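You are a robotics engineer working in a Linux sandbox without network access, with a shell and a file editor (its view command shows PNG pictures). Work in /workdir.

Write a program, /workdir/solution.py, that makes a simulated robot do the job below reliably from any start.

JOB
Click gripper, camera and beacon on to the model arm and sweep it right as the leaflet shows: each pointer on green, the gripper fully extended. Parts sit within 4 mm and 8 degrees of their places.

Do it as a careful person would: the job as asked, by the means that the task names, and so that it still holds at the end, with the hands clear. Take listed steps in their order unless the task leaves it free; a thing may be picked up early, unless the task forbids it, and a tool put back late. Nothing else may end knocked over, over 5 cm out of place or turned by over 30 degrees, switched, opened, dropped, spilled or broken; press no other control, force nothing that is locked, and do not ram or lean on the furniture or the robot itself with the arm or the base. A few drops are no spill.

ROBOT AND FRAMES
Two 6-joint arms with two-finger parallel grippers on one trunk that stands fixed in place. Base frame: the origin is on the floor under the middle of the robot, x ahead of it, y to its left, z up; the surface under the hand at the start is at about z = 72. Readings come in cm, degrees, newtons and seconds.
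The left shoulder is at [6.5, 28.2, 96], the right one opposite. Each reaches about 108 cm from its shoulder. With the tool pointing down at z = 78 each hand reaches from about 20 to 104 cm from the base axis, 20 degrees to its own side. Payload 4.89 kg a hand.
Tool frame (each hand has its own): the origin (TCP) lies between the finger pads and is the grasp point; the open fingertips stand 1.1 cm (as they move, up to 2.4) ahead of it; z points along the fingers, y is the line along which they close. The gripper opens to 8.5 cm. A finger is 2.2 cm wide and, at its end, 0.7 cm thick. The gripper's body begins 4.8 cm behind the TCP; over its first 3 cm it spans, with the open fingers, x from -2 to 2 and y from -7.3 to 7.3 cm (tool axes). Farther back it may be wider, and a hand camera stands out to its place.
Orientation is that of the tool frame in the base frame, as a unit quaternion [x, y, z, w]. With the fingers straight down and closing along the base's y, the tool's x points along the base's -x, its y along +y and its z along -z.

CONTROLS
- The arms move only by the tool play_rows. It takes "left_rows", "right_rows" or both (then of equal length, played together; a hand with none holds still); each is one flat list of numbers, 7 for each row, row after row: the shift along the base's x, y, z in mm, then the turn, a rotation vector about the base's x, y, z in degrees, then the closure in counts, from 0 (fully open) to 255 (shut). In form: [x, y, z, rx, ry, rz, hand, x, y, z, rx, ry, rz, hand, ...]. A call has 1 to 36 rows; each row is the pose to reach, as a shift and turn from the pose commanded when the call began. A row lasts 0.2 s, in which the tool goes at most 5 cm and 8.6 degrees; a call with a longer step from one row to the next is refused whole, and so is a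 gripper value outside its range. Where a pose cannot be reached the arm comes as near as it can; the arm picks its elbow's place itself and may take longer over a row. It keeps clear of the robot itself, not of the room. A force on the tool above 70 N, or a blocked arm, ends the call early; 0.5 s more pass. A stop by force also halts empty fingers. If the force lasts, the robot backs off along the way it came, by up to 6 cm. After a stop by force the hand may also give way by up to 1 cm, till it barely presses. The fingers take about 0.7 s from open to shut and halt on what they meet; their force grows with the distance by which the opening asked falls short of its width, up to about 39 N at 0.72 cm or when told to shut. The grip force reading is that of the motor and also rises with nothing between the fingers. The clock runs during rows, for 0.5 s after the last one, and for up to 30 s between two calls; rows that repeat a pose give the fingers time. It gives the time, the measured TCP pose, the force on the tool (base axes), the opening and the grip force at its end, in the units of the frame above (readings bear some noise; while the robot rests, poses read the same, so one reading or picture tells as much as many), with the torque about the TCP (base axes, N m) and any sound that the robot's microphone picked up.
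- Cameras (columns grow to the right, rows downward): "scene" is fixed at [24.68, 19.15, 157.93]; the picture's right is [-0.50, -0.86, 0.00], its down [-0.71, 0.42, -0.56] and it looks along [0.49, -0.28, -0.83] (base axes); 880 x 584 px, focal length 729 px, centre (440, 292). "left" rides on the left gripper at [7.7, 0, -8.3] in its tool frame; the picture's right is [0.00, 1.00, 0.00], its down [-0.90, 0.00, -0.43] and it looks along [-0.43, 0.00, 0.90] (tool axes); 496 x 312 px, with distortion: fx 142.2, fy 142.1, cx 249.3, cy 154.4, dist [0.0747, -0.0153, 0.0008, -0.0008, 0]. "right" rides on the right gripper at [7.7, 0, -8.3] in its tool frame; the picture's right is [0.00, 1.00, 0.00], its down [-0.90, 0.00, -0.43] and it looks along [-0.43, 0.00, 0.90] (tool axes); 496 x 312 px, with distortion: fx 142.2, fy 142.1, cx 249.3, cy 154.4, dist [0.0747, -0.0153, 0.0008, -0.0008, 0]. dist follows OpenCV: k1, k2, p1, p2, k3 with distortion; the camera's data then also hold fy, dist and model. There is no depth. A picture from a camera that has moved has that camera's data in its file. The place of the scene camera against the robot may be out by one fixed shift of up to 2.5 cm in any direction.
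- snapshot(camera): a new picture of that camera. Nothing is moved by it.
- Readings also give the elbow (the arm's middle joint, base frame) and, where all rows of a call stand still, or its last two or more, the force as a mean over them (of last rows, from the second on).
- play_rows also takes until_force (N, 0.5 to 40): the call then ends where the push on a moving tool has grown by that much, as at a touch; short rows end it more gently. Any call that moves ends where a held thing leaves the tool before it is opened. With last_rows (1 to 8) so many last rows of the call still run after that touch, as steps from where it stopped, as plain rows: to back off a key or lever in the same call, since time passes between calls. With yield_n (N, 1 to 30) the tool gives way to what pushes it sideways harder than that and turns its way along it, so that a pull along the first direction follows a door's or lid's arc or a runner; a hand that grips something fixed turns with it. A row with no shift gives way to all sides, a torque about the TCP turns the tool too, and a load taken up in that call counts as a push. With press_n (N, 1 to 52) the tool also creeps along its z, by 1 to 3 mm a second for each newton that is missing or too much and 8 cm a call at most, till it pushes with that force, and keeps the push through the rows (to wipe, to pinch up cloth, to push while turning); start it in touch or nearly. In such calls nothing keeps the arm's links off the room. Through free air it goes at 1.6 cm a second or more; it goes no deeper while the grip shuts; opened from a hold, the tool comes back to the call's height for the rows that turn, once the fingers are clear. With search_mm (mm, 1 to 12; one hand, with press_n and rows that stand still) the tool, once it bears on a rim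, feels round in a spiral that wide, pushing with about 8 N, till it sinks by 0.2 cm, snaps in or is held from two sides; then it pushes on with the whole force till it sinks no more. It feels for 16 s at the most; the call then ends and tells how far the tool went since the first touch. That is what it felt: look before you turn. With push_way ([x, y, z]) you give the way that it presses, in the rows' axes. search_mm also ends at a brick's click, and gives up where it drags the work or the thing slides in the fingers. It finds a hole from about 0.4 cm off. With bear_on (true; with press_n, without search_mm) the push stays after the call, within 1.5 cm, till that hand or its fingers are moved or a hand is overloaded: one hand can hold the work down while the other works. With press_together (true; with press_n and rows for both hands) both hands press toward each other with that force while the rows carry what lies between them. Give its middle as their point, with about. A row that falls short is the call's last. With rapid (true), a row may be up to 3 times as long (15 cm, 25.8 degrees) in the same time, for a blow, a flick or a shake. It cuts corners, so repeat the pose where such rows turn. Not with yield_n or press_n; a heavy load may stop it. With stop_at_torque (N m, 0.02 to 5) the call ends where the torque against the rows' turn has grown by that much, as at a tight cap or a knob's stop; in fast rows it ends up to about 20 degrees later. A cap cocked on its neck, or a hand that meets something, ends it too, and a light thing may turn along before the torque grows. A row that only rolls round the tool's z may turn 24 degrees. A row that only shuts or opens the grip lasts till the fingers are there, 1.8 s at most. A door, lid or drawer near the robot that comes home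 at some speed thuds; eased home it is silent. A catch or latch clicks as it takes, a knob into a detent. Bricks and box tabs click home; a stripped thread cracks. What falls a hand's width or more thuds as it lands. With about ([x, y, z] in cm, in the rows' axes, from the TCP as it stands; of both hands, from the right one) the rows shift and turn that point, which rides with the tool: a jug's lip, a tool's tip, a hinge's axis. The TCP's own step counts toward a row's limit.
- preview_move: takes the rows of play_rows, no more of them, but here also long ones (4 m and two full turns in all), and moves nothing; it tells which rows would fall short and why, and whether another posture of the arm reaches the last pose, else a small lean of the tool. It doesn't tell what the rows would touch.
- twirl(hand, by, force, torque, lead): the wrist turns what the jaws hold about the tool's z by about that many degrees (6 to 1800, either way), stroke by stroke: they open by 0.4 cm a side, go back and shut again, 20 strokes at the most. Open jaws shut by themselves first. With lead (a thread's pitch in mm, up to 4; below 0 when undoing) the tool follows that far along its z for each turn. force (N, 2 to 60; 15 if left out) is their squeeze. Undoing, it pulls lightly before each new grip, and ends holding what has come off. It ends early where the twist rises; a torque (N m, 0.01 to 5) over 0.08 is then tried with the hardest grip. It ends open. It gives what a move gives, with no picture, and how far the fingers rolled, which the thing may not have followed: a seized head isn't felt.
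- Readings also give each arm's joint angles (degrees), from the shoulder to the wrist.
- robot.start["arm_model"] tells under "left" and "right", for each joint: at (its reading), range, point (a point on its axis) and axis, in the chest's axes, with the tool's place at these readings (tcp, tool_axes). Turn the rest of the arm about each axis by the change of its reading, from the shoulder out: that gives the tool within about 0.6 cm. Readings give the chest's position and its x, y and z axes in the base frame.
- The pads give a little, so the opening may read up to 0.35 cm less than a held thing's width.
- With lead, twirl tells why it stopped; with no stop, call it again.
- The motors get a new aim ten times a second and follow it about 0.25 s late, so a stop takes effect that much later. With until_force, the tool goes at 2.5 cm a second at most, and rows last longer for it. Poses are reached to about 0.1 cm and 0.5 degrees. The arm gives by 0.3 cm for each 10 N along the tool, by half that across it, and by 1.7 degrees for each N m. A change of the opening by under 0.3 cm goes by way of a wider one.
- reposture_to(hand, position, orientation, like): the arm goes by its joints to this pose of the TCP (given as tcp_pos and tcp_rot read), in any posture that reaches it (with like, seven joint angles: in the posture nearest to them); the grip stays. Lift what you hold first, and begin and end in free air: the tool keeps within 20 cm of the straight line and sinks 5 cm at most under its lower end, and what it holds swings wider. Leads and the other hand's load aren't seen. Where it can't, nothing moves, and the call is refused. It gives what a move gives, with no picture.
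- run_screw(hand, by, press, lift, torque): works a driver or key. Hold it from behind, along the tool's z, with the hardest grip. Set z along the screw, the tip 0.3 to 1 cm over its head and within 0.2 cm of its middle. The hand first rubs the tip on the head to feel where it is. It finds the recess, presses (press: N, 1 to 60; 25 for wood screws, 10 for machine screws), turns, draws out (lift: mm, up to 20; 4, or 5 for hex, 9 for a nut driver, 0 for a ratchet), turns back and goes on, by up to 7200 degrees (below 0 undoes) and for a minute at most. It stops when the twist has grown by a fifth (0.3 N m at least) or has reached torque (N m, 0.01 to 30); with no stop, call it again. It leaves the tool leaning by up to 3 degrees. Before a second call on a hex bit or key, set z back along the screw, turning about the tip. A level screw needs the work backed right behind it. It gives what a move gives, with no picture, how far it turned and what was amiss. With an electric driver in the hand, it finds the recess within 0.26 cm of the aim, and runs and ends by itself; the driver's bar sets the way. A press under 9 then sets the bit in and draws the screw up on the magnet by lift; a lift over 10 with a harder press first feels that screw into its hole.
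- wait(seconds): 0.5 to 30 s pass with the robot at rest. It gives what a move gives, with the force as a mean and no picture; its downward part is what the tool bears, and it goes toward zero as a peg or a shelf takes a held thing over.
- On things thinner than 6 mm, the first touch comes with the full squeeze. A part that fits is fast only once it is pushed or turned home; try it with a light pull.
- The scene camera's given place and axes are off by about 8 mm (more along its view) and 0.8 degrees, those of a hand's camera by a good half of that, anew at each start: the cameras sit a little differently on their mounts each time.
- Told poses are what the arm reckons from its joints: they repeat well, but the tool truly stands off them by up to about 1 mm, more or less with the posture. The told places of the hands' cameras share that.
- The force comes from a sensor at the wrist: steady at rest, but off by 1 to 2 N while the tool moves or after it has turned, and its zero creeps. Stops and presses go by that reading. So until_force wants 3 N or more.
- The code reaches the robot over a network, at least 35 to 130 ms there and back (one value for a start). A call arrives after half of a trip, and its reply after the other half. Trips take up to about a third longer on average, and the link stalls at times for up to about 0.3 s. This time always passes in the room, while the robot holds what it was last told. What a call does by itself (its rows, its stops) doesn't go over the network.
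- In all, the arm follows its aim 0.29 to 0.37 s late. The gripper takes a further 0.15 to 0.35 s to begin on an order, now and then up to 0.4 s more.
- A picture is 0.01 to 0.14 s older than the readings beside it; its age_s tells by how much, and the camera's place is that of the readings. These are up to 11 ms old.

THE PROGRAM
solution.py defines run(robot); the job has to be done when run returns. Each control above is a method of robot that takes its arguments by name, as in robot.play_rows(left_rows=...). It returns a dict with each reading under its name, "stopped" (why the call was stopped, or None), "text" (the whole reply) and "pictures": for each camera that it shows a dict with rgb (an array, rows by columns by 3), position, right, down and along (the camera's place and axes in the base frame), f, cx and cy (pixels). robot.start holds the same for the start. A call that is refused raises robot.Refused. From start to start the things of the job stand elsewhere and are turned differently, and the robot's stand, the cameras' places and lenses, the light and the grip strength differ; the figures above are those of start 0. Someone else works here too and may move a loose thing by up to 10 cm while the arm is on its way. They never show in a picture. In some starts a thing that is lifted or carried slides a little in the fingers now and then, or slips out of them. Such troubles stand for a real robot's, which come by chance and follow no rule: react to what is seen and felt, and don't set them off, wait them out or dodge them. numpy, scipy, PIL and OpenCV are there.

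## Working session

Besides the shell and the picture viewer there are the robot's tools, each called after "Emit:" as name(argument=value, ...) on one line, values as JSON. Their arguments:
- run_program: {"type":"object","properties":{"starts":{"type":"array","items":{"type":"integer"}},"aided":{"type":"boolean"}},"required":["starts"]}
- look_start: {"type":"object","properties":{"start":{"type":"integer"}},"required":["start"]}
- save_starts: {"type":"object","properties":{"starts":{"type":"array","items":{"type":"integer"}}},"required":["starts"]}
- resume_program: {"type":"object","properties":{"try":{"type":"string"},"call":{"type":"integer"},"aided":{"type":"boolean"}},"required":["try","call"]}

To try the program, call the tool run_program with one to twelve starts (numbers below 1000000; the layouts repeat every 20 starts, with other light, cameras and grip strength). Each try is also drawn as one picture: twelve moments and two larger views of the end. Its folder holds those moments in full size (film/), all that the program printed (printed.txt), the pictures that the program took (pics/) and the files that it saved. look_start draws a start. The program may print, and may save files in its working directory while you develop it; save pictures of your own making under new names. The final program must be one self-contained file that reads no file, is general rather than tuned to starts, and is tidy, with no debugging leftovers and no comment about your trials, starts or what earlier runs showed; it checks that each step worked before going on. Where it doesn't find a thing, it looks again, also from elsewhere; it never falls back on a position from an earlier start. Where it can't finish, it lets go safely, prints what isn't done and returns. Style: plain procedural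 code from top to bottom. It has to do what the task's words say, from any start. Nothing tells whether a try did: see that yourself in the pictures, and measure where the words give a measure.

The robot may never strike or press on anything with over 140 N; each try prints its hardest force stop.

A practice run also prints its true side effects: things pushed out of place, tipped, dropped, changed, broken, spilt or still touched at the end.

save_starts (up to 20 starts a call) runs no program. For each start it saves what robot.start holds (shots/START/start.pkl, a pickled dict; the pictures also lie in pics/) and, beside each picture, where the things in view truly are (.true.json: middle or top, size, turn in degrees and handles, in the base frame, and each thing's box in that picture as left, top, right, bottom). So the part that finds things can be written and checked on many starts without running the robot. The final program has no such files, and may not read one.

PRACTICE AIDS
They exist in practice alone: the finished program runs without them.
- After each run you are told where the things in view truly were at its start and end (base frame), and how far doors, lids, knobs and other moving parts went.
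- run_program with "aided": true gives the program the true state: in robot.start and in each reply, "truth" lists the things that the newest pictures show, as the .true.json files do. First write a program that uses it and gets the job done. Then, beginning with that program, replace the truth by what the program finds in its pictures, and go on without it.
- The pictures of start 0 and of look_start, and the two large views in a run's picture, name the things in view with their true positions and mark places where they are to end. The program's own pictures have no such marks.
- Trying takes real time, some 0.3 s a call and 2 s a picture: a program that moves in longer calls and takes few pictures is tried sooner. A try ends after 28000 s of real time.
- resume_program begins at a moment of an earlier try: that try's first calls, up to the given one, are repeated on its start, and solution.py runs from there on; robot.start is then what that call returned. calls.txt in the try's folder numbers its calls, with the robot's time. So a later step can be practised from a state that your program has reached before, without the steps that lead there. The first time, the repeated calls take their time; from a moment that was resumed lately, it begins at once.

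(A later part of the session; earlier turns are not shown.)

```bash
cd /workdir/w; cat src/70_looking.py src/80_plans.py
```

```text
# ---------------------------------------------------------------- looking about

# From where the left hand looks over the table: x, y and how far it leans forward. The right hand mirrors them.
STATIONS = [(66, 25, 8), (56, 15, -5), (68, 7, 8), (56, -3, -5), (66, -11, 8), (68, -6, 42), (68, 9, 42), (68, 24, 42)]


def use(cell, hand):
    """Makes this the working hand: the other one is parked, and its camera is calibrated."""
    for other in cell.hands.values():
        if other is not hand:
            park(cell, other)
    cell.hand = hand
    for _ in range(3):
        if not hand.calibrated:
            views = look(cell, model_middle(cell), 20, 6)
            if len(views) < 4 or not fit_mount(cell, hand, views):
                survey(cell)
    if not hand.calibrated:
        raise Stuck(f"the {hand.side} camera does not make out the model")


def model_middle(cell):
    return link_frames(cell.base, cell.joints)[[2, 3, 5], :3, 3].mean(0)


def look(cell, target, distance, count, views=()):
    """Adds views of a point, taken by the working hand from different sides, until there are so many."""
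    hand, views, solids = cell.hand, list(views), obstacles(cell) + cell.hand.neighbour
    if not hand.held:
        if clearance(hand.arm, hand.aim, hand_balls(FULLY_OPEN), solids) < 0.3:
            travel(cell, hand, hand.aim @ frame(-Z * STANDOFF))
        set_opening(hand, FULLY_OPEN)
    ways = np.array(list(product(range(0, 360, 30), (12, 32, 52), range(0, 360, 90), (1, 1.25, 1.7))))
    eyes = np.array([frame(target, Z * heading) @ spin(Y, 180 - slant) @ frame(-Z * distance * far, Z * twist)
                     for heading, slant, twist, far in ways])
    tools = eyes @ inv(hand.mount)
    costs = strain(hand.arm, tools) + 2.5 * (ways[:, 3] - 1) + cell.random.uniform(0, 0.1, len(ways))
    costs += 2 * np.maximum(tools[:, 2, 2] + 0.75, 0)
    while len(views) < count and np.isfinite(costs).any():
        effort = abs(posture(hand.arm, tools) - posture(hand.arm, hand.aim)).max(1)
        alike = sum(np.maximum(eyes[:, :3, 2] @ view.told[:3, 2] - 0.6, 0) * 8
                    + np.maximum(eyes[:, :3, 0] @ view.told[:3, 0], 0) * (count > 3) for view in views)
        best = np.argmin(costs + 0.6 * effort + alike)
        costs[best] = np.inf
        sight = np.linspace(eyes[best, :3, 3], target - 5 * eyes[best, :3, 2], 12)
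        if least_gap(sight, 0, solids) > 0.5 and travel(cell, hand, tools[best], 2.5):
            views.append(snapshot(cell, hand))
    return views


def survey(cell):
    """Looks over the whole table from high up, and finds the model and the leaflet. Returns the views."""
    hand = cell.hand
    side = np.sign(hand.arm.foot[1])
    for attempt in range(3):
        shift = np.array([-4, -7 * side, 2]) * attempt + cell.random.uniform(-1.5, 1.5, 3) * [1, 1, 0]
        views = [snapshot(cell, hand) for x, y, lean in STATIONS
                 if travel(cell, hand, frame(shift + (x, y * side, 104), Y * (180 - lean)), 2.5)]
        if views and find_model(cell, views):
            cell.leaflet = find_leaflet(cell, views) or cell.leaflet
            if cell.leaflet:
                cell.overview = views
                return views
    raise Stuck("the model or its leaflet is nowhere to be seen")


def look_at_model(cell, views=(), count=2):
    """Measures the model anew with the working hand; if that fails, from more sides, and after a search from high up."""
    for attempt in range(4):
        if attempt > 1:
            survey(cell)
        views = look(cell, model_middle(cell), 20, count, views)
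        if measure_model(cell, views):
            return views
        views, count = (), 4
    raise Stuck("the model cannot be made out")


def use_nearer(cell, point):
    """Changes hands if a point is far for the working hand and well nearer for the other one."""
    use(cell, min(cell.hands.values(), key=lambda hand: max(norm((point - hand.arm.foot)[:2]), 80) - 8 * (hand is cell.hand)))


def look_at_part(cell, name, guess):
    """Measures a loose part at a guessed frame, or near it. False if it is not there."""
    for attempt in range(4):
        cell.loose[name], middle = guess, carry(guess, Z * PARTS[name].middle)
        use_nearer(cell, middle)
        views = look(cell, middle, 17, 3)
        if len(views) < 2:
            break
        spots = {norm((spot - middle)[:2]): spot for spot in find_spots(cell, name, views)}
        pose, match = fit_part(cell, name, guess, views, (0.3, 0.3, 0.2, 1.5, 1.5, 5), (4, 3, 2, 1.5))
        match *= name in cell.matches and match > MATCH
        if match < GOOD_MATCH and min(spots, default=9) < 3:
            pose, match = best_of([(pose, match), fit_resting(cell, name, spots[min(spots)], views)])
        if match > (FAIR_MATCH if attempt else MATCH):
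            cell.loose[name], cell.matches[name] = pose, match
            return True
        cell.matches.pop(name, None)
        guess = pose if match > FAIR_MATCH else next((frame(spot) for away, spot in spots.items() if 3 <= away < 25), None)
        if guess is None:
            break
    del cell.loose[name]
    return False


def look_at_seat(cell, name):
    """Measures a part that has fallen on to its seat. False if it is not there."""
    guess = seat_of(cell, name) @ frame(Z * 0.4)
    views = look(cell, carry(guess, Z * 1.5), 16, 3)
    pose, match = fit_part(cell, name, guess, views, (0.3, 0.3, 0.4, 4, 4, 6), (6, 4, 3, 2, 1.5))
    if match > MATCH:
        cell.loose[name], cell.matches[name] = pose, match
    return match > MATCH


def locate(cell, name):
    """Measures a loose part where it was last seen, or else searches its seat and the table for it."""
    if name in cell.loose and look_at_part(cell, name, cell.loose[name]) or look_at_seat(cell, name):
        return
    for _ in range(3):
        if any(look_at_part(cell, name, frame(spot)) for spot in find_spots(cell, name, survey(cell))):
            return
    raise Stuck(f"the {name} is nowhere to be seen")


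def begin(robot):
    """The state of the work: the hands, and what is known of the things on the table."""
    cell = SimpleNamespace(robot=robot, hands={}, hand=None, table=72.0, base=None, joints=PACKED, leaflet=[],
                           loose={}, matches={}, seated=[], latched=dict.fromkeys(PARTS, False), overview=[],
                           failures=0, random=np.random.default_rng(0))
    for side, sign in (("left", 1), ("right", -1)):
        cell.hands[side] = SimpleNamespace(
            side=side, arm=measure_arm(robot.start, side), closure=0, held=None, hold=None, mount_error=np.eye(4),
            calibrated=False, home=frame((44, 29 * sign, 106), Y * 180),
            neighbour=[block("hand", (22, 51), tuple(sorted((-20 * sign, -50 * sign))), (0, 145))])
    take_readings(cell, robot.start)
    for side, hand in cell.hands.items():
        hand.aim, hand.mount = hand.tool, inv(hand.tool) @ camera_frame(robot.start["pictures"][side])
    return cell


def take_stock(cell):
    """Finds the model, the leaflet and, roughly, the loose parts."""
    park(cell, cell.hands["right"])
    cell.hand = cell.hands["left"]
    views = survey(cell)
    for name in reversed(PARTS):
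        if name not in cell.seated and name not in cell.loose:
            for spot in find_spots(cell, name, views)[:1]:
                cell.loose[name] = frame(spot)
    use(cell, cell.hand)


# ---------------------------------------------------------------- choosing grasps

PITCHES = (0, 4, 8, 12, 16, 25, 35, 47, 60)
# The middle of the open table beside the model, in its base's frame.
BESIDE = (-6, 18, 0)


def supposing(cell, **changes):
    """The state of the work as it would be after some changes."""
    return SimpleNamespace(**{**vars(cell), **changes})


def pinch(roll, pitch, height, depth, shift, width):
    """The tool frame that pinches a body lying along z at a height, with the fingertips so deep past its axis."""
    return frame(Z * height, Z * roll) @ spin(Y, 180 + pitch) @ frame((shift, 0, depth - fingertip(width)))


def covered(grasp, width, band, face=0.0):
    """How much of a band of the body lies between the pads, as a mean over a face of this width."""
    points = np.linspace(*band, 30)[:, None, None] * Z + np.linspace(*span(face), 15)[:, None] * np.cross(Z, grasp[:3, 1])
    points = carry(inv(grasp), points)
    return np.mean((abs(points[..., 0]) < 1.1) & (points[..., 2] < fingertip(width))) * (band[1] - band[0])


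def backed(tools):
    """The frames on the way from each tool frame straight back to its standoff."""
    return tools[..., None, :, :] @ np.array([frame(-Z * back) for back in np.linspace(0, STANDOFF, 5)])


def raised(tools, way):
    return np.array([frame(way * height) for height in (0, 1, 2.2, 3.5)]) @ tools[..., None, :, :]


def way_out(pose):
    """The direction in which a part is taken off its seat or off the table."""
    return pose[:3, 2] if pose[2, 2] > 0.7 else Z


def tightness(gaps, least):
    return 3 * max(least + 0.4 - gaps.min(), 0) if gaps.min() > least else np.inf


def hand_costs(cell):
    costs = [0.8 * (hand is not cell.hand) + 0.4 * (not hand.calibrated) for hand in cell.hands.values()]
    return costs + cell.random.uniform(0, 1.5 * cell.failures, 2)


def cheapest(cell, costs, extra):
    """The index of the least cost when an extra cost, which is slow to work out, is added; None if all are infinite.

    After failures the costs are shaken, so that another way is tried."""
    costs = costs + cell.random.uniform(0, 0.4 * cell.failures, costs.shape)
    best, least, patience = None, np.inf, 150
    for index in zip(*np.unravel_index(np.argsort(costs, axis=None), costs.shape)):
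        patience -= best is not None
        if costs[index] >= least or patience < 0:
            break
        total = costs[index] + extra(*index)
        if total < least:
            best, least = index, total
    return best


@lru_cache(maxsize=None)
def exact_grasps(name, pitches, floor):
    """The grasps in a part's frame that hold it squarely, by roll and kind, with their costs and widths."""
    part = PARTS[name]
    grasps, costs = [], []
    pitches = {sign * pitch for sign in (1, -1) for pitch in pitches}
    for pitch, depth, shift in product(sorted(pitches), (-0.2, 0.1, 0.4, 0.8), part.shifts):
        sine, cosine = np.sin(np.radians(pitch)), np.cos(np.radians(pitch))
        height = max(floor, part.floor) + depth * cosine + 1.1 * abs(sine) - shift * sine
        rolls = [pinch(roll, pitch, height, depth, shift, width) for roll, width in part.widths.items()]
        bite = covered(rolls[0], part.widths[0], part.band, part.face)
        if bite > 0.4 and (abs(pitch) > 20 or depth == 0.4):
            grasps.append(rolls)
            costs.append((pitch / 40) ** 2 + 0.3 * abs(shift) - 3 * bite)
    return SimpleNamespace(frames=np.swapaxes(grasps, 0, 1), costs=np.tile(costs, (len(part.widths), 1)) - min(costs),
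                           widths=part.widths, symmetry=part.symmetry, solids=part.solids)


def plan_carry(cell, name, grasps, source, targets):
    """A hand and a grasp that take a part from one frame and put it at one of several. None if there are none."""
    hands, sites, around = list(cell.hands.values()), [source, *targets], obstacles(cell, name)
    ways = [Z] + [way_out(target) for target in targets]
    rolls, widths = np.array(list(grasps.widths.items())).T

    @lru_cache(maxsize=None)
    def site_cost(which, site, roll, kind):
        arm, tool, solids = hands[which].arm, sites[site] @ grasps.frames[roll, kind], around + hands[which].neighbour
        opened = clearance(arm, backed(tool), hand_balls(widths[roll] + SPARE), solids + placed([(sites[site], grasps.solids)]))
        return tightness(opened, 0.25) + tightness(clearance(arm, raised(tool, ways[site]), hand_balls(widths[roll]), solids), 0.12)

    def extra(which, first, target, second, kind):
        cost = site_cost(which, 0, first, kind)
        return cost + site_cost(which, target + 1, second, kind) if np.isfinite(cost) else cost

    strains = np.array([[strain(hand.arm, np.concatenate([backed(pose @ grasps.frames), raised(pose @ grasps.frames, way)], 2)).max(2)
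                         for pose, way in zip(sites, ways)] for hand in hands])
    take = strains[:, 0] + grasps.costs + hand_costs(cell)[:, None, None]
    put = strains[:, 1:] + np.linspace(0, 1.5, len(targets))[:, None, None]
    misfit = np.where((rolls[:, None] - rolls) % grasps.symmetry, np.inf, 0)
    best = cheapest(cell, take[:, :, None, None] + put[:, None] + misfit[:, None, :, None], extra)
    if best is None:
        return None
    which, first, target, second, kind = best
    return SimpleNamespace(hand=hands[which], grasp=grasps.frames[first, kind], width=widths[first],
                           target=targets[target], turn=spin(Z, rolls[second] - rolls[first]))


def plan_seating(cell, name, source):
    return plan_carry(cell, name, exact_grasps(name, PITCHES, HIGH_FLOOR), source, [seat_of(cell, name)])


def free_spots(cell, name):
    """Spots of bare table beside the model, far from the table's edge, with room to stand a part on; the best first."""
    masks = [uncovered(view, own_hand(view, with_load=False)) for view in cell.overview]
    bare = cv2.erode(cv2.GaussianBlur(colour_map(cell.overview, masks, "plain", cell.table), (0, 0), 1.5), np.ones((17, 17)))
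    points = MAP[::5, ::5] + Z * cell.table
    gaps = least_gap(points[:, :, None] + Z * 1.1, 3, standing_model(cell) + loose_solids(cell, name) + cell.leaflet)
    score = 6 * bare[::5, ::5] + np.minimum(gaps, 3.5) - norm((points - carry(cell.base, BESIDE))[..., :2], axis=-1) / 6
    score[(bare[::5, ::5] < 0.6) | (gaps < 1.5)] = -np.inf
    spots = []
    while len(spots) < 5 and np.isfinite(score.max()):
        spots.append(points[np.unravel_index(score.argmax(), score.shape)])
        score[norm(points - spots[-1], axis=-1) < 7] = -np.inf
    return spots


def plan_standing(cell, name):
    """A plan to stand a part on a free spot, from where it can be taken anew; one that is upside down is laid there."""
    pose, spots = cell.loose[name], free_spots(cell, name)
    if pose[2, 2] < -0.7:
        targets = [lying for spot in spots[:2] for lying in resting_poses(name, spot, 90, (0, 90))[::2]]
        return plan_carry(cell, name, exact_grasps(name, (120, 135), HIGH_FLOOR), pose, targets)
    targets = [frame(spot, Z * yaw) for spot in spots for yaw in range(0, PARTS[name].symmetry, 45)]
    grasps = exact_grasps(name, PITCHES, HIGH_FLOOR) if pose[2, 2] > 0.7 else exact_grasps(name, (25, 35, 47, 60, 68), 0)
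    return plan_carry(cell, name, grasps, pose, targets)


def plan_shifting(cell, name):
    """A plan to take a part round its middle, however it rests, and to lay it on a free spot, top toward the robot."""
    pose = cell.loose[name]
    upright = spin(Z, np.degrees(np.arctan2(pose[1, 2], pose[0, 2])))
    corners = carry(inv(upright) @ pose, corners_of(name))
    low, high = corners.min(0), corners.max(0)
    upright = upright @ frame((*(low + high)[:2] / 2, max(low[2], cell.table)))
    widths = {roll: round(np.ptp(corners @ spin(Z, roll)[:3, 1]) + 0.3, 1) for roll in range(0, 360, 15)}
    pitches = np.array([0, -18, 18, -34, 34, -48, 48, -60, 60])
    heights = 0.35 + 0.55 * np.cos(np.radians(pitches)) + 1.1 * abs(np.sin(np.radians(pitches)))
    frames = np.array([[pinch(roll, pitch, height, 0.55, 0, 2.0) for pitch, height in zip(pitches, heights)] for roll in widths])
    grasps = SimpleNamespace(frames=frames, costs=1.5 * np.array(list(widths.values()))[:, None] + (pitches / 40) ** 2,
                             widths=widths, symmetry=360, solids=[])
    targets = [frame(spot, Z * yaw) for yaw, spot in product((180, 135, 225, 90, 270, 0), free_spots(cell, name))]
    plan = plan_carry(cell, name, grasps, upright, targets)
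    if plan:
        plan.grasp, plan.target = upright @ plan.grasp, plan.target @ inv(upright) @ pose
    return plan


@lru_cache(maxsize=None)
def handle_of(joint):
    """What is pinched to move a joint: the link, the solid, its width, the grasps in the link's frame and their costs."""
    if joint in ("wrist", "slide"):
        kinds = product((90, 270), range(-90, 91, 15), (4.3,), (0.5, 0.9), (-0.7, 0, 0.7))
        grasps = [pinch(*kind, 2.38) for kind in kinds]
        bites = np.array([covered(grasp, 2.38, (3.8, 4.8)) for grasp in grasps])
        return 5, COLLAR, 2.38, np.array(grasps), np.where(bites > 0.65, 3 * (1 - bites), np.inf)
    link, tube, width, middle = (3, FOREARM_TUBE, 2.13, 4.35) if joint == "elbow" else (2, UPPER_TUBE, 2.3, 4.85)
    kinds = np.array(list(product(range(0, 360, 15), (55, 72, 90, 108, 125, -55, -72, -90, -108, -125), (-0.7, 0, 0.7))))
    grasps = [spin(X, -90) @ pinch(roll, pitch, middle + along, 1.0, 0, width) for roll, pitch, along in kinds]
    return link, tube, width, np.array(grasps), ((abs(kinds[:, 1]) - 90) / 45) ** 2 + 0.2 * abs(kinds[:, 2] - 0.3)


def plan_stroke(cell, joint, goal):
    """A hand and a grasp that lead a joint a little past a goal, or else part of the way."""
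    index, hands = JOINTS.index(joint), list(cell.hands.values())
    link, handle, width, grasps, grasp_costs = handle_of(joint)
    now = cell.joints[index]
    overrun = OVERRUN[index] * (1 + 0.2 * cell.failures) * np.sign(goal - (GOAL[index] / 2 if joint == "slide" else now))
    ways = [np.linspace(now, now + share * (goal + overrun - now), 6) for share in (1, 0.55, 0.35)]
    stages = [[supposing(cell, joints=np.where(np.arange(5) == index, value, cell.joints)) for value in way] for way in ways]
    frames = np.array([[link_frames(cell.base, stage.joints) for stage in way] for way in stages])
    tools = frames[:, None, :, link] @ grasps[:, None]
    links = model_solids(cell, (handle, BARREL if handle is COLLAR else None))
    still = room(cell) + loose_solids(cell) + placed(zip(frames[0, 0, :index + 1], links))
    moving = placed(zip(frames[0, 0, index + 1:], links[index + 1:]))
    first, lasts = obstacles(cell), [obstacles(way[-1]) for way in stages]

    def extra(which, way, grasp):
        arm, path, other = hands[which].arm, tools[way, grasp], hands[which].neighbour
        return (tightness(clearance(arm, path, hand_balls(width), still + other), 0.25)
                + tightness(clearance(arm, path[:1], hand_balls(width), moving), 0.05 if handle is COLLAR else 0.25)
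                + tightness(clearance(arm, backed(path[0]), hand_balls(width + SPARE), first + other), 0.3)
                + tightness(clearance(arm, backed(path[-1]), hand_balls(width + SPARE), lasts[way] + other), 0.3))

    every = np.concatenate([tools, backed(tools[:, :, 0]), backed(tools[:, :, -1])], 2)
    costs = np.array([strain(hand.arm, every).max(2) for hand in hands]) + grasp_costs
    best = cheapest(cell, costs + hand_costs(cell)[:, None, None] + np.array([0, 2.0, 4.0])[:, None], extra)
    if best is None:
        raise Stuck(f"no hand can get at the {joint}")
    return SimpleNamespace(hand=hands[best[0]], link=link, width=width, grasp=grasps[best[2]], end=ways[best[1]][-1])
```

```bash
cd /workdir/w; cat src/90_steps.py
```

```text
# ---------------------------------------------------------------- clicking parts on

def open_fingers(cell, hand):
    work_fingers(cell, hand, min(max(hand.opening, 2) + SPARE, FULLY_OPEN))


def draw_back(cell, hand):
    hand.held = None
    move(cell, hand, hand.aim @ frame(-Z * STANDOFF), 0.8)


def let_go(cell, hand):
    open_fingers(cell, hand)
    draw_back(cell, hand)


def holding(cell, hand):
    """Whether the part is still between the fingers; if it is not, it is taken to lie somewhere below."""
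    if hand.held and hand.opening < 0.6:
        cell.loose[hand.held] = frame((hand.tool @ hand.hold)[:3, 3] * [1, 1, 0] + Z * cell.table)
        cell.matches.pop(hand.held, None)
        hand.held = None
    return hand.held is not None


def still_there(cell, name):
    """Checks and refines a loose part's frame in one more picture. After a failure it is taken to be hidden, not gone."""
    pose, match = fit_part(cell, name, cell.loose[name], [snapshot(cell, cell.hand)], (0.1, 0.1, 0.05, 0.5, 0.5, 2), (3, 2, 1.5))
    if match > ROUGH_MATCH:
        cell.loose[name] = pose
    return match > ROUGH_MATCH or cell.failures > 0


def pick_up(cell, name, plan):
    """Takes a part and lifts it. False if it was not where it had been, or was not caught as planned."""
    hand, part = plan.hand, PARTS[name]
    work_fingers(cell, hand, plan.width + SPARE)
    if not (travel(cell, hand, cell.loose[name] @ plan.grasp @ frame(-Z * STANDOFF)) and still_there(cell, name)):
        return False
    standoff = hand.aim
    if move(cell, hand, cell.loose[name] @ plan.grasp, 0.5, until_force=6) and still_there(cell, name):
        work_fingers(cell, hand, 0)
        if part.symmetry > 90 and abs(hand.opening - part.widths[0] - part.widths[90] + plan.width - 0.03) < 0.1:
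            cell.loose[name] = cell.loose[name] @ spin(Z, 90)
        elif -0.2 < hand.opening - plan.width < 0.3:
            off = (inv(hand.tool) @ cell.loose.pop(name) - inv(plan.grasp)) @ np.r_[Z * part.middle, 1]
            hand.held, hand.hold = name, frame(off[:3] * [1, 0, 1]) @ inv(plan.grasp)
            move(cell, hand, frame(Z * 3.5) @ hand.aim, 0.5)
            return holding(cell, hand)
        work_fingers(cell, hand, plan.width + SPARE)
    move(cell, hand, standoff, 0.8)
    return False


def bring_over(cell, hand, place, height):
    """Carries the held part to a height over a place and measures its hold there. Returns the view, or None."""
    for _ in range(3):
        if holding(cell, hand) and travel(cell, hand, place @ frame(Z * height) @ inv(hand.hold)) and holding(cell, hand):
            view = snapshot(cell, hand)
            fit_hold(cell, hand, view)
            return view
    holding(cell, hand)
    return None


def within_reach(cell, hand, pose):
    """Whether the hand can put the part down at a frame as it now holds it, and open there."""
    tool, solids = pose @ inv(hand.hold), obstacles(cell)
    return (np.isfinite(strain(hand.arm, raised(tool, way_out(pose)))).all()
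            and clearance(hand.arm, tool, hand_balls(round(hand.opening, 1)), solids) > 0.05
            and clearance(hand.arm, backed(tool), hand_balls(round(hand.opening + SPARE, 1)), solids).min() > 0.1)


def set_down(cell, hand, pose):
    """Stands the held part on the table. False if it is still held."""
    name = hand.held
    if within_reach(cell, hand, pose) and travel(cell, hand, frame(Z * 3.5) @ pose @ inv(hand.hold)) and holding(cell, hand):
        fit_hold(cell, hand, snapshot(cell, hand))
        move(cell, hand, frame(-Z * 0.1) @ pose @ inv(hand.hold), 0.3, until_force=5)
        if holding(cell, hand):
            cell.loose[name] = hand.tool @ hand.hold
            let_go(cell, hand)
    return not holding(cell, hand)


def put_away(cell, hand):
    """Stands whatever the hand holds on a free spot of the table."""
    if holding(cell, hand):
        for spot, yaw in product(free_spots(cell, hand.held), range(0, 360, 30)):
            if set_down(cell, hand, frame(spot, Z * yaw)):
                return
        raise Stuck(f"there is no room to put the {hand.held} down")


def shift_part(cell, name):
    """Takes a part that rests awkwardly and lays it where it is easily seen and reached. False if no hand gets at it."""
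    plan = plan_shifting(cell, name)
    if not plan:
        return False
    hand = plan.hand
    use(cell, hand)
    work_fingers(cell, hand, plan.width + SPARE)
    if travel(cell, hand, plan.grasp @ frame(-Z * STANDOFF)):
        if not move(cell, hand, plan.grasp, 0.5, until_force=6):
            move(cell, hand, hand.aim @ frame(-Z * 0.5))
        work_fingers(cell, hand, 0)
        if hand.opening > 0.6:
            hand.held, hand.hold = name, inv(hand.tool) @ cell.loose.pop(name)
            move(cell, hand, frame(Z * 3.5) @ hand.aim, 0.5)
            set_down(cell, hand, plan.target)
        else:
            let_go(cell, hand)
    cell.matches.pop(name, None)
    return True


def fetch_from_under(cell, name):
    """Swings or lifts the model's arm to get at a part under it, and takes the arm back again."""
    if not plan_shifting(supposing(cell, base=frame(-Z * 60) @ cell.base), name):
        raise Stuck(f"the {name} is out of reach")
    before = cell.joints
    for joint in ("turret", "shoulder"):
        set_joint(cell, joint, ASIDE)
        locate(cell, name)
        fetched = shift_part(cell, name)
        put_away(cell, cell.hand)
        set_joint(cell, joint, before)
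        if fetched:
            return
    raise Stuck(f"no hand can get at the {name}")


def push_home(cell, hand, home, way):
    """Pushes the part along its seat's axis, never far ahead of where it has got, and gives way to the seat's rim.

    Returns how far short of its seat it came to a halt."""
    at_rest, stalls, free = hand.force, 0, True
    short = dot(hand.tool[:3, 3] - home[:3, 3], way)
    while free and stalls < 4 and short > -0.5 and holding(cell, hand):
        free = move(cell, hand, frame(way * (short - 0.35 - 0.07 * stalls)) @ home, 0.12)
        if cell.latched[hand.held]:
            return 0.0
        before, short = short, dot(hand.tool[:3, 3] - home[:3, 3], way)
        stalls = stalls + 1 if before - short < 0.06 else 0
        aside = np.cross(way, np.cross(hand.force - at_rest, way))
        home = frame(unit(aside) * np.clip(0.04 * (norm(aside) - 1.2), 0, 0.1)) @ home
    return short if holding(cell, hand) else np.inf


def leave_latched(cell, hand, way):
    """Lets go of a part that has sunk into its seat. If it is not latched then, it is gripped and pushed anew."""
    name = hand.held
    for tries_left in (2, 1, 0):
        grip = frame(way * 0.1) @ hand.tool
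        open_fingers(cell, hand)
        if cell.latched[name] or not (hand.held and tries_left):
            break
        move(cell, hand, grip, 0.2)
        work_fingers(cell, hand, 0)
        push_home(cell, hand, frame(-way * 0.2) @ grip, way)
    draw_back(cell, hand)


def seating_pose(cell, hand, place):
    """The tool frame that puts the held part at a place, leaning a little if the hand needs the room. None if it finds none."""
    for lean in (0, 1.5, -1.5, 3, -3, 4.5, -4.5):
        pose = place @ spin(hand.hold[1, :3], lean)
        if within_reach(cell, hand, pose):
            return pose @ inv(hand.hold)
    return None


def insert(cell, hand, plan):
    """Lines the held part up with its seat by sight, pushes it on and lets go. False if it does not go on."""
    name, depth = hand.held, PARTS[hand.held].depth
    cell.latched[name] = False

    def place(nudge=(0, 0)):
        return seat_of(cell, name) @ frame((*nudge, 0)) @ plan.turn

    view = bring_over(cell, hand, place(), depth + 2.5)
    if view and not fit_model(cell, [view], 0.1, (4, 3, 2, 1.5), ROUGH_MATCH):
        look_at_model(cell)
        view = bring_over(cell, hand, place(), depth + 2.5)
    if not view:
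        return False
    way = place()[:3, 2]
    for nudge in ((0, 0), (0, 0), (0, 0.18), (0, -0.18), (0.18, 0), (-0.18, 0)):
        home = seating_pose(cell, hand, place())
        if home is None or abs(hand.opening - plan.width) > 0.35:
            break
        move(cell, hand, frame(way * (depth + 0.55)) @ home, 0.4)
        if not holding(cell, hand):
            break
        view = snapshot(cell, hand)
        fit_hold(cell, hand, view)
        if not fit_model(cell, [view], 0.06, (3, 2, 1.5), ROUGH_MATCH):
            break
        home, way = seating_pose(cell, hand, place(nudge)), place()[:3, 2]
        if home is not None:
            move(cell, hand, frame(way * (depth + 0.2)) @ home, 0.2)
            if push_home(cell, hand, home, way) < 0.25:
                leave_latched(cell, hand, way)
                return True
            move(cell, hand, frame(way * (depth + 0.8)) @ home, 0.3)
    move(cell, hand, frame(way * 2) @ hand.aim, 0.5)
    return False


def check_seat(cell, name, views=()):
    """Measures a seated part, if need be twice. It is booked as loose unless it has latched and sits true."""
    others = [other for other in cell.seated if other != name]
    for count in (3, 6):
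        views = look_at_model(cell, look(cell, carry(seat_of(cell, name), Z * 1.5), 16, count, views))
        seat = seat_of(cell, name)
        pose, match = fit_part(supposing(cell, seated=others), name, seat, views, (0.2, 0.2, 0.3, 4, 4, 4), (4, 3, 2, 1.5))
        shift, turn = difference(seat, pose)
        if cell.latched[name] and match > ROUGH_MATCH and norm(shift) < 0.3 and norm(turn) < 7:
            return
    cell.seated, cell.matches[name] = others, match
    cell.loose[name] = pose if match > MATCH else frame(seat[:3, 3] * [1, 1, 0] + Z * cell.table)


def fold_up(cell):
    """Brings the model's arm back on to its stops, where it does not give way to a push, and the slide out of the way."""
    for joint in ("shoulder", "wrist", "elbow"):
        set_joint(cell, joint, PACKED)
    if cell.joints[-1] > 0.6:
        set_joint(cell, "slide", PACKED)


def is_on(cell, name):
    return name in cell.seated and cell.latched[name]


def mind_parts(cell):
    """Breaks the work off if a seated part has been heard to come off."""
    for name in cell.seated:
        if not cell.latched[name]:
            check_seat(cell, name)
            raise Stuck(f"the {name} has come off")


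def click_on(cell, name):
    """Takes a part to its seat; one that cannot go there as it rests is first stood or laid elsewhere."""
    missed = 0
    for attempt in range(16):
        mind_parts(cell)
        if PARTS[name].link:
            fold_up(cell)
        cell.failures = missed + attempt // 4
        locate(cell, name)
        exact = cell.matches[name] > (MATCH if attempt < 4 else FAIR_MATCH) and missed < 3
        direct = exact and plan_seating(cell, name, cell.loose[name])
        plan = direct or exact and plan_standing(cell, name)
        if not plan:
            if not shift_part(cell, name):
                fetch_from_under(cell, name)
            missed = 0
        else:
            use(cell, plan.hand)
            if not pick_up(cell, name, plan):
                missed += 1
            elif not direct:
                set_down(cell, plan.hand, plan.target @ plan.turn)
            elif insert(cell, plan.hand, plan):
                cell.seated.append(name)
                check_seat(cell, name, [snapshot(cell, plan.hand)])
                if is_on(cell, name):
                    return
            else:
                missed += holding(cell, plan.hand)
        put_away(cell, cell.hand)
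    raise Stuck(f"the {name} does not click on")


def part_order(cell):
    """The parts as listed, unless the gripper would bar the way to the camera's seat."""
    if plan_seating(supposing(cell, seated=["gripper"]), "camera", seat_of(cell, "camera")):
        return list(PARTS)
    return ["camera", "gripper", "beacon"]


# ---------------------------------------------------------------- setting joints

def joint_is_set(cell, joint, goal=GOAL):
    return (abs(cell.joints - goal) < TOLERANCE)[JOINTS.index(joint)]


def lead(cell, plan, end):
    """Pinches the link and leads it to a setting of the joints, as long as it follows easily."""
    hand, at_rest = plan.hand, plan.hand.force
    work_fingers(cell, hand, 0)
    settings = np.linspace(cell.joints, end, int(np.max(abs(end - cell.joints) / PACE)) + 2)[1:]
    for stretch in np.array_split(settings, len(settings) // 10 + 1):
        if abs(hand.opening - plan.width) > 0.4 or norm(hand.force - at_rest) > 30:
            return
        if not follow(cell, hand, [link_frames(cell.base, joints)[plan.link] @ plan.grasp for joints in stretch]):
            return
        cell.joints = stretch[-1]


def stroke(cell, joint, plan):
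    """Takes a link along its joint's path; a turret that has strayed from its mark is drawn back on the way."""
    hand = plan.hand

    def grasp():
        return link_frames(cell.base, cell.joints)[plan.link] @ plan.grasp

    work_fingers(cell, hand, plan.width + SPARE)
    if not (travel(cell, hand, grasp() @ frame(-Z * STANDOFF))
            and fit_model(cell, [snapshot(cell, hand)], 0.08, (3, 2, 1.5), ROUGH_MATCH)):
        return
    standoff, end = hand.aim, cell.joints.copy()
    if abs(end[0] - GOAL[0]) < 10:
        end[0] = GOAL[0]
    end[JOINTS.index(joint)] = plan.end
    if move(cell, hand, grasp(), 0.5, until_force=6):
        lead(cell, plan, end)
        let_go(cell, hand)
    else:
        move(cell, hand, standoff, 0.8)


def set_joint(cell, joint, goal=GOAL):
    """Moves a joint until it is seen at its goal. The slide is drawn against its stop even if it seems to be there."""
    for attempt in range(6):
        mind_parts(cell)
        if joint_is_set(cell, joint, goal) and (attempt or joint != "slide"):
            return
        cell.failures = max(attempt - 1, 0)
        plan = plan_stroke(cell, joint, goal[JOINTS.index(joint)])
        use(cell, plan.hand)
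        stroke(cell, joint, plan)
        look_at_model(cell, count=3)
    if not joint_is_set(cell, joint, goal):
        raise Stuck(f"the {joint} does not come to its mark")


# ---------------------------------------------------------------- the job

def inspect(cell):
    """Measures every joint and every seated part anew."""
    for name in cell.seated:
        check_seat(cell, name)
    look_at_model(cell, count=4)


def undone(cell):
    return ([f"the {name} is not clicked on" for name in PARTS if not is_on(cell, name)]
            + [f"the {joint} is not set" for joint in LEAFLET_ORDER if not joint_is_set(cell, joint)])


def work(cell):
    """Clicks on the parts that are not on yet, and then sets the joints."""
    take_stock(cell)
    for name in part_order(cell):
        if not is_on(cell, name):
            click_on(cell, name)
    for joint in LEAFLET_ORDER:
        set_joint(cell, joint)
    inspect(cell)


def clear_hands(cell):
    for hand in cell.hands.values():
        put_away(cell, hand)
        park(cell, hand)


def run(robot):
    cell = begin(robot)
    for _ in range(5):
        for stage in (work, clear_hands):
            try:
                stage(cell)
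            except (Stuck, robot.Refused) as trouble:
                print("Stopped:", trouble)
        if not undone(cell):
            print("Done.")
            return
    print("Not done:", "; ".join(undone(cell)))
```

```bash
cd /workdir/w; cat src/30_pictures.py src/40_arms.py src/50_moves.py; cat build.py ed.py
```

```text
# ---------------------------------------------------------------- pictures

# Colours as they look beside the table's white.
COLOURS = {"table": (1.0, 1.0, 1.0), "white": (0.9, 0.9, 0.88), "grey": (0.78, 0.77, 0.75),
           "black": (0.17, 0.17, 0.17), "blue": (0.26, 0.34, 0.45), "green": (0.16, 0.62, 0.24),
           "red": (0.72, 0.17, 0.17), "yellow": (0.75, 0.58, 0.14), "orange": (0.95, 0.44, 0.13)}
# From RGB to a damped brightness and two colour differences.
OPPONENT = np.array([[0.2, 0.3, 0.1], [0.7, -0.7, 0.0], [0.35, 0.35, -0.7]])
# The range of hue and the least saturation by which a colour is told.
HUES = {"orange": (8, 33, 0.6), "yellow": (35, 62, 0.55), "green": (95, 165, 0.4), "blue": (190, 240, 0.22)}
# Shares of an outline that match, from a thing that is barely made out to one that is found for certain.
FAINT_MATCH, ROUGH_MATCH, FAIR_MATCH, MATCH, GOOD_MATCH = 0.14, 0.25, 0.39, 0.46, 0.64
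# A map of the ground within the robot's reach.
CELL = 0.4
MAP = np.stack(np.meshgrid(np.arange(30, 112, CELL), np.arange(-62, 62, CELL), 0.0, indexing="ij"), -1)[:, :, 0]


def camera_frame(picture):
    out = np.eye(4)
    out[:3, :3] = Rotation.from_matrix(np.array([picture[k] for k in ("right", "down", "along")]).T).as_matrix()
    out[:3, 3] = picture["position"]
    return out


def balanced(rgb):
    """The picture divided by the colour of the white table."""
    image = rgb.astype(np.float32)
    pixels = image[:image.shape[0] * 2 // 3:4, ::4].reshape(-1, 3)
    light = pixels.mean(1)
    pale = pixels[light > np.percentile(light, 50)]
    tint = np.ptp(pale, axis=1) / pale.mean(1)
    return image / np.median(pale[tint <= np.percentile(tint, 50)], axis=0)


def pixels_of(view, points):
    """Where points given in the camera's frame lie in its picture."""
    k1, k2, p1, p2, k3 = view.lens["dist"]
    depth = np.maximum(points[..., 2], 1e-3)
    x, y = points[..., 0] / depth, points[..., 1] / depth
    r = x * x + y * y
    grow = np.where(r < 4, 1 + r * (k1 + r * (k2 + r * k3)), 2)
    u = x * grow + 2 * p1 * x * y + p2 * (r + 2 * x * x)
    v = y * grow + 2 * p2 * x * y + p1 * (r + 2 * y * y)
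    return np.stack([view.lens["cx"] + view.lens["f"] * u, view.lens["cy"] + view.lens["fy"] * v], -1)


def read(image, pixels):
    """The image's values at a 2-D array of pixels; NaN outside it."""
    place = np.clip(pixels - 0.5, -9, 9999).astype(np.float32)
    return cv2.remap(image, place, None, cv2.INTER_LINEAR, borderValue=(np.nan,) * 4)


def outline(body, step):
    """Even samples of a solid's outline: the corners they lie between, and how far along."""
    flat = body.points[:, :2] / body.points[:, 2:]
    first = cv2.convexHull(flat.astype(np.float32), returnPoints=False)[:, 0]
    second = np.roll(first, -1)
    ends = np.r_[0, np.cumsum(norm(flat[second] - flat[first], axis=1))]
    count = int(np.clip(ends[-1] / step, 6, 90))
    along = np.interp((np.arange(count) + 0.5) * ends[-1] / count, ends, np.arange(len(ends)))
    side = along.astype(int)
    return first[side], second[side], along - side


def find_edges(view, solids, wanted, reach):
    """Looks across the visible outlines of the first so many solids for the edges in the picture."""
    pixel = 1 / view.lens["f"]
    found = [(k, *outline(s, 2 * pixel)) for k, s in enumerate(solids[:wanted]) if s.points[:, 2].min() > 2]
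    if not found:
        return None
    owner = np.concatenate([np.full(len(a), k) for k, a, _, _ in found])
    first = np.vstack([solids[k].points[a] for k, a, _, _ in found])
    second = np.vstack([solids[k].points[b] for k, _, b, _ in found])
    share = np.concatenate([t for _, _, _, t in found])[:, None]
    points = (first / first[:, 2:] * (1 - share) + second / second[:, 2:] * share)
    points /= (1 - share) / first[:, 2:] + share / second[:, 2:]
    rays = points / points[:, 2:]
    outward = unit(np.cross(second / second[:, 2:] - first / first[:, 2:], Z))
    hits, square = first_hit(solids, np.vstack([rays + outward * pixel * d for d in (-1.5, -0.4, 0.4, 1.5)]))
    hits, square = hits.reshape(4, -1), square.reshape(4, -1)
    shade = np.array([COLOURS.get(s.colour, (np.nan,) * 3) for s in solids] + [COLOURS["table"]]) @ OPPONENT.T
    step = shade[hits[2]] - shade[hits[1]]
    keep = (hits[1] == owner) & (norm(step, axis=1) > 0.24) & (square[0] > 0.3) & (square[1] > 0.15)
    keep &= (norm(shade[hits[0]] - shade[hits[1]], axis=1) < 0.15) & (norm(shade[hits[3]] - shade[hits[2]], axis=1) < 0.15)
    if not keep.any():
        return None
    points, rays, outward, step, owner = points[keep], rays[keep], outward[keep], step[keep], owner[keep]
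    full_light = shade[hits[1:3, keep], 0].mean(0)
    pixels = pixels_of(view, rays)
    tangent = unit(pixels_of(view, rays + np.cross(Z, outward) * pixel) - pixels)
    normal = tangent[:, ::-1] * [1, -1]
    offsets = np.arange(-reach - 1.5, reach + 1.6, 0.5)
    across = pixels[:, None] + normal[:, None] * offsets[:, None]
    tones = sum(read(view.tones, across + tangent[:, None] * d) for d in (-0.7, 0.7)) / 2
    profile = np.einsum("ijk,ik->ij", tones, step / (step ** 2).sum(1)[:, None])
    rise = (profile[:, 4:] + profile[:, 3:-1] - profile[:, 1:-3] - profile[:, :-4]) / 2
    seen = np.isfinite(rise).all(1)
    rise, offsets = np.nan_to_num(rise), offsets[2:-2]
    best = np.argmax(rise[:, 1:-1] * np.exp(-0.5 * (offsets[1:-1] / (1.2 * reach)) ** 2), 1) + 1
    before, peak, after = (rise[np.arange(len(best)), best + d] for d in (-1, 0, 1))
    offset = offsets[best] + np.clip(0.25 * (after - before) / np.maximum(2 * peak - before - after, 1e-4), -0.5, 0.5)
    light = np.clip(tones[np.arange(len(best)), best + 2, 0] / full_light, 0.3, 1)
    weight = np.clip((peak / light - 0.07) / 0.14, 0, 1) * (np.maximum(before, after) < peak * 1.05)
    return SimpleNamespace(points=points[seen], owner=owner[seen], normal=normal[seen], weight=weight[seen],
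                           offset=offset[seen], pixels=(pixels + normal * offset[:, None])[seen])


# ---------------------------------------------------------------- the robot's reach and clearance

def measure_arm(start, side):
    """The link lengths of one of the robot's arms."""
    model = start["arm_model"][side]
    foot, shoulder, _, elbow, knuckle, bent, flange = np.array(model["point"])
    across, link = np.array(model["axis"][1]), np.array(model["axis"][5])
    wrist = bent + link * dot(flange - bent, link)
    return SimpleNamespace(foot=foot + start["chest position"], upper=norm(np.cross(elbow - shoulder, across)),
                           fore=norm(np.cross(knuckle - elbow, across)), offset=dot(bent - foot, across),
                           link=norm(wrist - bent), hand=norm(model["tcp"] - wrist))


def posture(arm, tools):
    """The arm's heading, rise, bend, pitch, swing and roll (radians) for tool frames; out of reach it has no bend."""
    along = tools[..., :3, 2]
    wrist = tools[..., :3, 3] - arm.hand * along - arm.foot
    aside = np.clip(arm.offset / norm(wrist[..., :2], axis=-1), -1, 1)
    heading = np.arctan2(wrist[..., 1], wrist[..., 0]) - np.arcsin(aside)
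    ahead = np.cos(heading)[..., None] * X + np.sin(heading)[..., None] * Y
    side = np.cross(Z, ahead)
    link = unit(np.cross(along, side))
    knuckle = wrist - arm.link * link - arm.offset * side
    stretch = (dot(knuckle, knuckle) - arm.upper ** 2 - arm.fore ** 2) / (2 * arm.upper * arm.fore)
    bend = np.arccos(np.clip(stretch, -1, 1))
    rise = (np.arctan2(knuckle[..., 2], dot(knuckle, ahead))
            + np.arctan2(arm.fore * np.sin(bend), arm.upper + arm.fore * np.cos(bend)))
    return np.stack([heading, rise, bend, np.arctan2(link[..., 2], dot(link, ahead)),
                     np.arcsin(np.clip(dot(along, side), -1, 1)),
                     np.arctan2(dot(tools[..., :3, 1], link), -dot(tools[..., :3, 0], link))], -1)


def skeleton(arm, angles):
    """The tool frames of postures, and points along the forearm and wrist."""
    heading, rise, bend, pitch, swing, roll = np.moveaxis(angles, -1, 0)[..., None]
    ahead = np.cos(heading) * X + np.sin(heading) * Y
    side = np.cross(Z, ahead)
    elbow = arm.foot + arm.upper * (np.cos(rise) * ahead + np.sin(rise) * Z)
    knuckle = elbow + arm.fore * (np.cos(rise - bend) * ahead + np.sin(rise - bend) * Z)
    link = np.cos(pitch) * ahead + np.sin(pitch) * Z
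    bent = knuckle + arm.offset * side
    wrist = bent + arm.link * link
    along = np.cos(swing) * np.cross(side, link) + np.sin(swing) * side
    closing = np.sin(roll) * link + np.cos(roll) * np.cross(link, along)
    tools = np.broadcast_to(np.eye(4), angles.shape[:-1] + (4, 4)).copy()
    tools[..., :3, :] = np.stack([np.cross(closing, along), closing, along, wrist + arm.hand * along], -1)
    bones = [np.linspace(elbow, knuckle, 7), np.linspace(knuckle, bent, 3), np.linspace(bent, wrist + 2 * link, 3)]
    return tools, np.moveaxis(np.concatenate(bones), 0, -2)


def strain(arm, tools):
    """How awkward tool frames are for the arm; infinite where it cannot hold them."""
    _, _, bend, pitch, swing, roll = np.moveaxis(np.degrees(posture(arm, tools)), -1, 0)
    loads = np.maximum([(34 - bend) / 19, (bend - 135) / 20, (abs(swing) - 35) / 30, (abs(roll) - 135) / 33,
                        (pitch - 45) / 40, (-pitch - 20) / 35], 0)
    return np.where((loads <= 1).all(0), (loads ** 2).sum(0), np.inf)


def least_gap(points, radii, solids):
    """The least distance, up to 4 cm, from each set of balls to the solids."""
    flat, radii = points.reshape(-1, 3), np.broadcast_to(radii, points.shape[:-1]).ravel()
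    gaps, squares, limit = np.full(len(flat), 4.0), dot(flat, flat), radii + 4
    low, high = flat.min(0), flat.max(0)
    for body in solids:
        if norm(body.centre - np.clip(body.centre, low, high)) < body.radius + limit.max():
            near = np.flatnonzero(squares - 2 * flat @ body.centre + body.centre @ body.centre < (body.radius + limit) ** 2)
            outside = (body.planes[:, :3] @ flat[near].T + body.planes[:, 3:]).max(0)
            gaps[near] = np.minimum(gaps[near], outside - radii[near])
    return gaps.reshape(points.shape[:-1]).min(-1)


def clearance(arm, tools, balls, solids):
    """The least distance from the solids to the arm and the balls that ride on the tool, for each tool frame."""
    tools = np.asarray(tools)
    points = balls[:, :3] @ tools[..., :3, :3].swapaxes(-1, -2) + tools[..., None, :3, 3]
    bones = skeleton(arm, posture(arm, tools))[1]
    return np.minimum(least_gap(points, balls[:, 3], solids), least_gap(bones, 6.8, solids))


def model_solids(cell, without=()):
    """The solids of each link with the parts that sit on it."""
    links = [list(solids) for solids in LINKS]
    for name in cell.seated:
        links[PARTS[name].link] += placed([(PARTS[name].seat, PARTS[name].solids)])
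    return [[s for s in solids if not any(s is other for other in without)] for solids in links]


def seat_of(cell, name):
    return link_frames(cell.base, cell.joints)[PARTS[name].link] @ PARTS[name].seat


def loose_solids(cell, but=None):
    return placed([(pose, PARTS[name].solids) for name, pose in cell.loose.items() if name != but])


def standing_model(cell, without=()):
    return [] if cell.base is None else placed(zip(link_frames(cell.base, cell.joints), model_solids(cell, without)))


def room(cell):
    """The table, the leaflet, and the space far to either side of the model, of which nothing is known."""
    out = [block("table", (15, 150), 240, (cell.table - 20, cell.table))] + cell.leaflet
    if cell.base is not None:
        out += placed([(frame(cell.base[:3, 3]), [block("table", (-30, 80), y, (0, 120)) for y in ((76, 150), (-150, -76))])])
    return out


def obstacles(cell, but=None):
    """Everything that stands in the way, but for one loose part."""
    return room(cell) + loose_solids(cell, but) + standing_model(cell)


# ---------------------------------------------------------------- moving

def take_readings(cell, reply):
    cell.reply = reply
    for side, hand in cell.hands.items():
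        hand.tool = frame(reply[side + "_tcp_pos"], Rotation.from_quat(reply[side + "_tcp_rot"]).as_rotvec(degrees=True))
        hand.opening, hand.force = reply[side + "_opening"], np.array(reply[side + "_ft_force"])


def listen(cell, hand):
    """A snap tells that a free part has latched, a pop that a latched one has come off: the held or the nearest one."""
    for sound in str(cell.reply.get("heard")).split(", "):
        names = [name for name in PARTS if sound == ("pop" if cell.latched[name] else "snap")]
        if names and cell.base is not None:
            tips = carry(hand.tool, Z * fingertip(hand.opening))
            gaps = {name: norm(carry(seat_of(cell, name), Z * PARTS[name].middle) - tips) for name in names}
            cell.latched[hand.held if hand.held in names else min(gaps, key=gaps.get)] = sound == "snap"


def follow(cell, hand, tools, **options):
    """Plays tool frames as rows and rests on the last one. False if the move was stopped."""
    tools = list(tools) + [tools[-1]]
    for first in range(0, len(tools), 26):
        stretch = tools[first:first + 26]
        rows = [float(value) for shift, turn in (difference(hand.aim, tool) for tool in stretch)
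                for value in (*shift * 10, *turn, hand.closure)]
        take_readings(cell, cell.robot.play_rows(**{hand.side + "_rows": rows}, **options))
        listen(cell, hand)
        if cell.reply["stopped"]:
            hand.aim = hand.tool
            return False
        hand.aim = stretch[-1]
    return True


def move(cell, hand, goal, step=1.0, **options):
    return follow(cell, hand, straight(hand.aim, goal, step), **options)


def set_opening(hand, opening):
    """The fingers go to this opening with the next move."""
    hand.closure = int(np.clip((8.53 - opening) / 0.0336, 0, 255))


def work_fingers(cell, hand, opening):
    set_opening(hand, opening)
    follow(cell, hand, [hand.aim] * 3)


def arrived(hand):
    """Whether the tool stands where it was sent; if it does not, its aim is taken from where it stands."""
    shift, turn = difference(hand.tool, hand.aim)
    if norm(shift) < 0.25 and norm(turn) < 1.2:
        return True
    hand.aim = hand.tool
    return False


def swept(arm, start, end):
    """Tool frames one row apart along the arm's joint motion between two frames, eased at both ends."""
    fine = np.linspace(posture(arm, start), posture(arm, end), 60)
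    steps = np.diff(skeleton(arm, fine)[0], axis=0)
    rows = np.maximum(norm(steps[:, :3, 3], axis=1) / 2.6, norm(steps[:, :3, :3], axis=(1, 2)) / 0.13)
    gone = np.r_[0, np.cumsum(rows + 1e-9)]
    speed = np.arange(int(gone[-1]) + 3)
    speed = np.minimum(np.minimum(speed + 1, speed[::-1] + 1), 3)
    marks = np.cumsum(speed) / speed.sum() * gone[-1]
    return skeleton(arm, np.array([np.interp(marks, gone, column) for column in fine.T]).T)[0]


def load_balls(hand):
    """The hand's balls at its wider opening, with the part that it holds."""
    balls = hand_balls(round(max(hand.opening, 8.53 - 0.0336 * hand.closure), 1))
    if hand.held:
        points = carry(hand.hold, corners_of(hand.held))
        balls = np.vstack([balls, np.c_[points, np.full(len(points), 0.1)]])
    return balls


def detour(cell, arm, ends, is_clear):
    """Stops on a clear way between two tool frames, or None.

    From both ends ways grow by steps back along the fingers, upward and aside, until two of them can be joined."""
    ways = [[[end]] for end in ends]
    for turn in range(500):
        own, others = ways[turn % 2], ways[1 - turn % 2]
        stem = max((own[k] for k in cell.random.integers(len(own), size=2)), key=lambda stops: norm(stops[-1] - stops[0]))
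        back, up, ahead, aside = cell.random.normal(0, cell.random.uniform(1, min(4 + turn / 5, 10)), 4)
        step = np.array([ahead, aside, 0]) * min(turn / 30, 1) + Z * abs(up)
        tip = frame(step) @ stem[-1] @ frame(-Z * max(back, 0), cell.random.normal(0, turn / 50, 3))
        if np.isfinite(strain(arm, tip)) and is_clear(stem[-1], tip):
            own.append(stem + [tip])
            for other in sorted(others, key=lambda stops: norm(stops[-1] - tip) - stops[-1][2, 3])[:2]:
                if is_clear(tip, other[-1]):
                    return (stem + [tip] + other[::-1])[::1 - 2 * (turn % 2)]
    return None


def tightened(arm, stops, is_clear):
    """The stops of a way, each left out or drawn toward the line between its neighbours where that keeps it clear."""
    for share in (1, 0.5, 0.5, 0.25, 1):
        for k in range(len(stops) - 2, 0, -1):
            before, here, after = posture(arm, np.array(stops[k - 1:k + 2]))
            legs = [stops[k - 1], stops[k + 1]]
            if share < 1:
                part = norm(here - before) / (norm(here - before) + norm(after - here))
                legs.insert(1, skeleton(arm, here + share * (before + part * (after - before) - here))[0])
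            if all(is_clear(*leg) for leg in zip(legs, legs[1:])):
                stops = stops[:k - 1] + legs + stops[k + 2:]
    return stops


def route(cell, hand, goal, margin):
    """The rows of a way to the goal that keeps clear of everything, or None."""
    solids, balls = obstacles(cell) + hand.neighbour, load_balls(hand)
    ends = np.array([hand.aim, goal])
    tight = clearance(hand.arm, ends, balls, solids)
    if tight[1] < margin or posture(hand.arm, goal)[2] == 0:
        return None

    def is_clear(first, second):
        tools = swept(hand.arm, first, second)
        away = norm(tools[:, None, :3, 3] - ends[:, :3, 3], axis=-1)
        needed = np.minimum((np.minimum(0.6 * tight, tight - 0.25) + 0.15 * away).min(1), 2.2)
        return (clearance(hand.arm, tools, balls, solids) > needed).all()

    stops = list(ends) if is_clear(*ends) else detour(cell, hand.arm, ends, is_clear)
    if stops is None:
        return None
    stops = tightened(hand.arm, stops, is_clear)
    return [tool for leg in zip(stops, stops[1:]) for tool in swept(hand.arm, *leg)]


def travel(cell, hand, goal, margin=0.1):
    """Goes through free air to a goal with at least this much room. False if there is no way, or the move was stopped."""
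    tools = route(cell, hand, goal, margin)
    if tools is None or not follow(cell, hand, tools):
        return False
    return arrived(hand) or (norm(goal - hand.aim) < 2 and move(cell, hand, goal) and arrived(hand))


def park(cell, hand):
    if norm(hand.aim - hand.home) > 1 and not any(travel(cell, hand, hand.home) for _ in range(2)):
        raise Stuck(f"the {hand.side} hand finds no way back")


import glob,sys
s=''.join(open(f).read() for f in sorted(glob.glob('/workdir/w/src/*.py')))
mode=sys.argv[1] if len(sys.argv)>1 else 'dev'
RES=''
HAR=''
if mode.startswith('slide'):
    c=mode[5:].split(',')
    HAR='    import harness; harness.install(globals(), rec, %s)\n'%(dict(zip(('gripper','camera','beacon'),map(int,c))) if c[0] else None)
if len(sys.argv)>2:
    RES=f'''    devrun.resume(globals(), {sys.argv[2]}, {sys.argv[3]})
'''
if mode!='final':
    s+=f'''

_run = run
def run(robot):
    import sys, traceback
    sys.path.insert(0, '/workdir/w')
    import devrun, hooks
    rec = devrun.Rec(robot); hooks.install(globals(), rec, {mode=='dev'}, {int(mode[4:] or 1) if mode.startswith('drop') else 0})
{RES}{HAR}    try: _run(rec)
    except Exception: traceback.print_exc(file=sys.stdout)
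'''
open('/workdir/solution.py','w').write(s); print(len(s.splitlines()))
def ed(n,*pairs):
    import glob
    p=glob.glob(f'/workdir/w/src/{n}_*.py')[0]; s=open(p).read()
    for a,b in zip(pairs[::2],pairs[1::2]):
        assert s.count(a)==1,(s.count(a),a)
        s=s.replace(a,b)
    open(p,'w').write(s)
```

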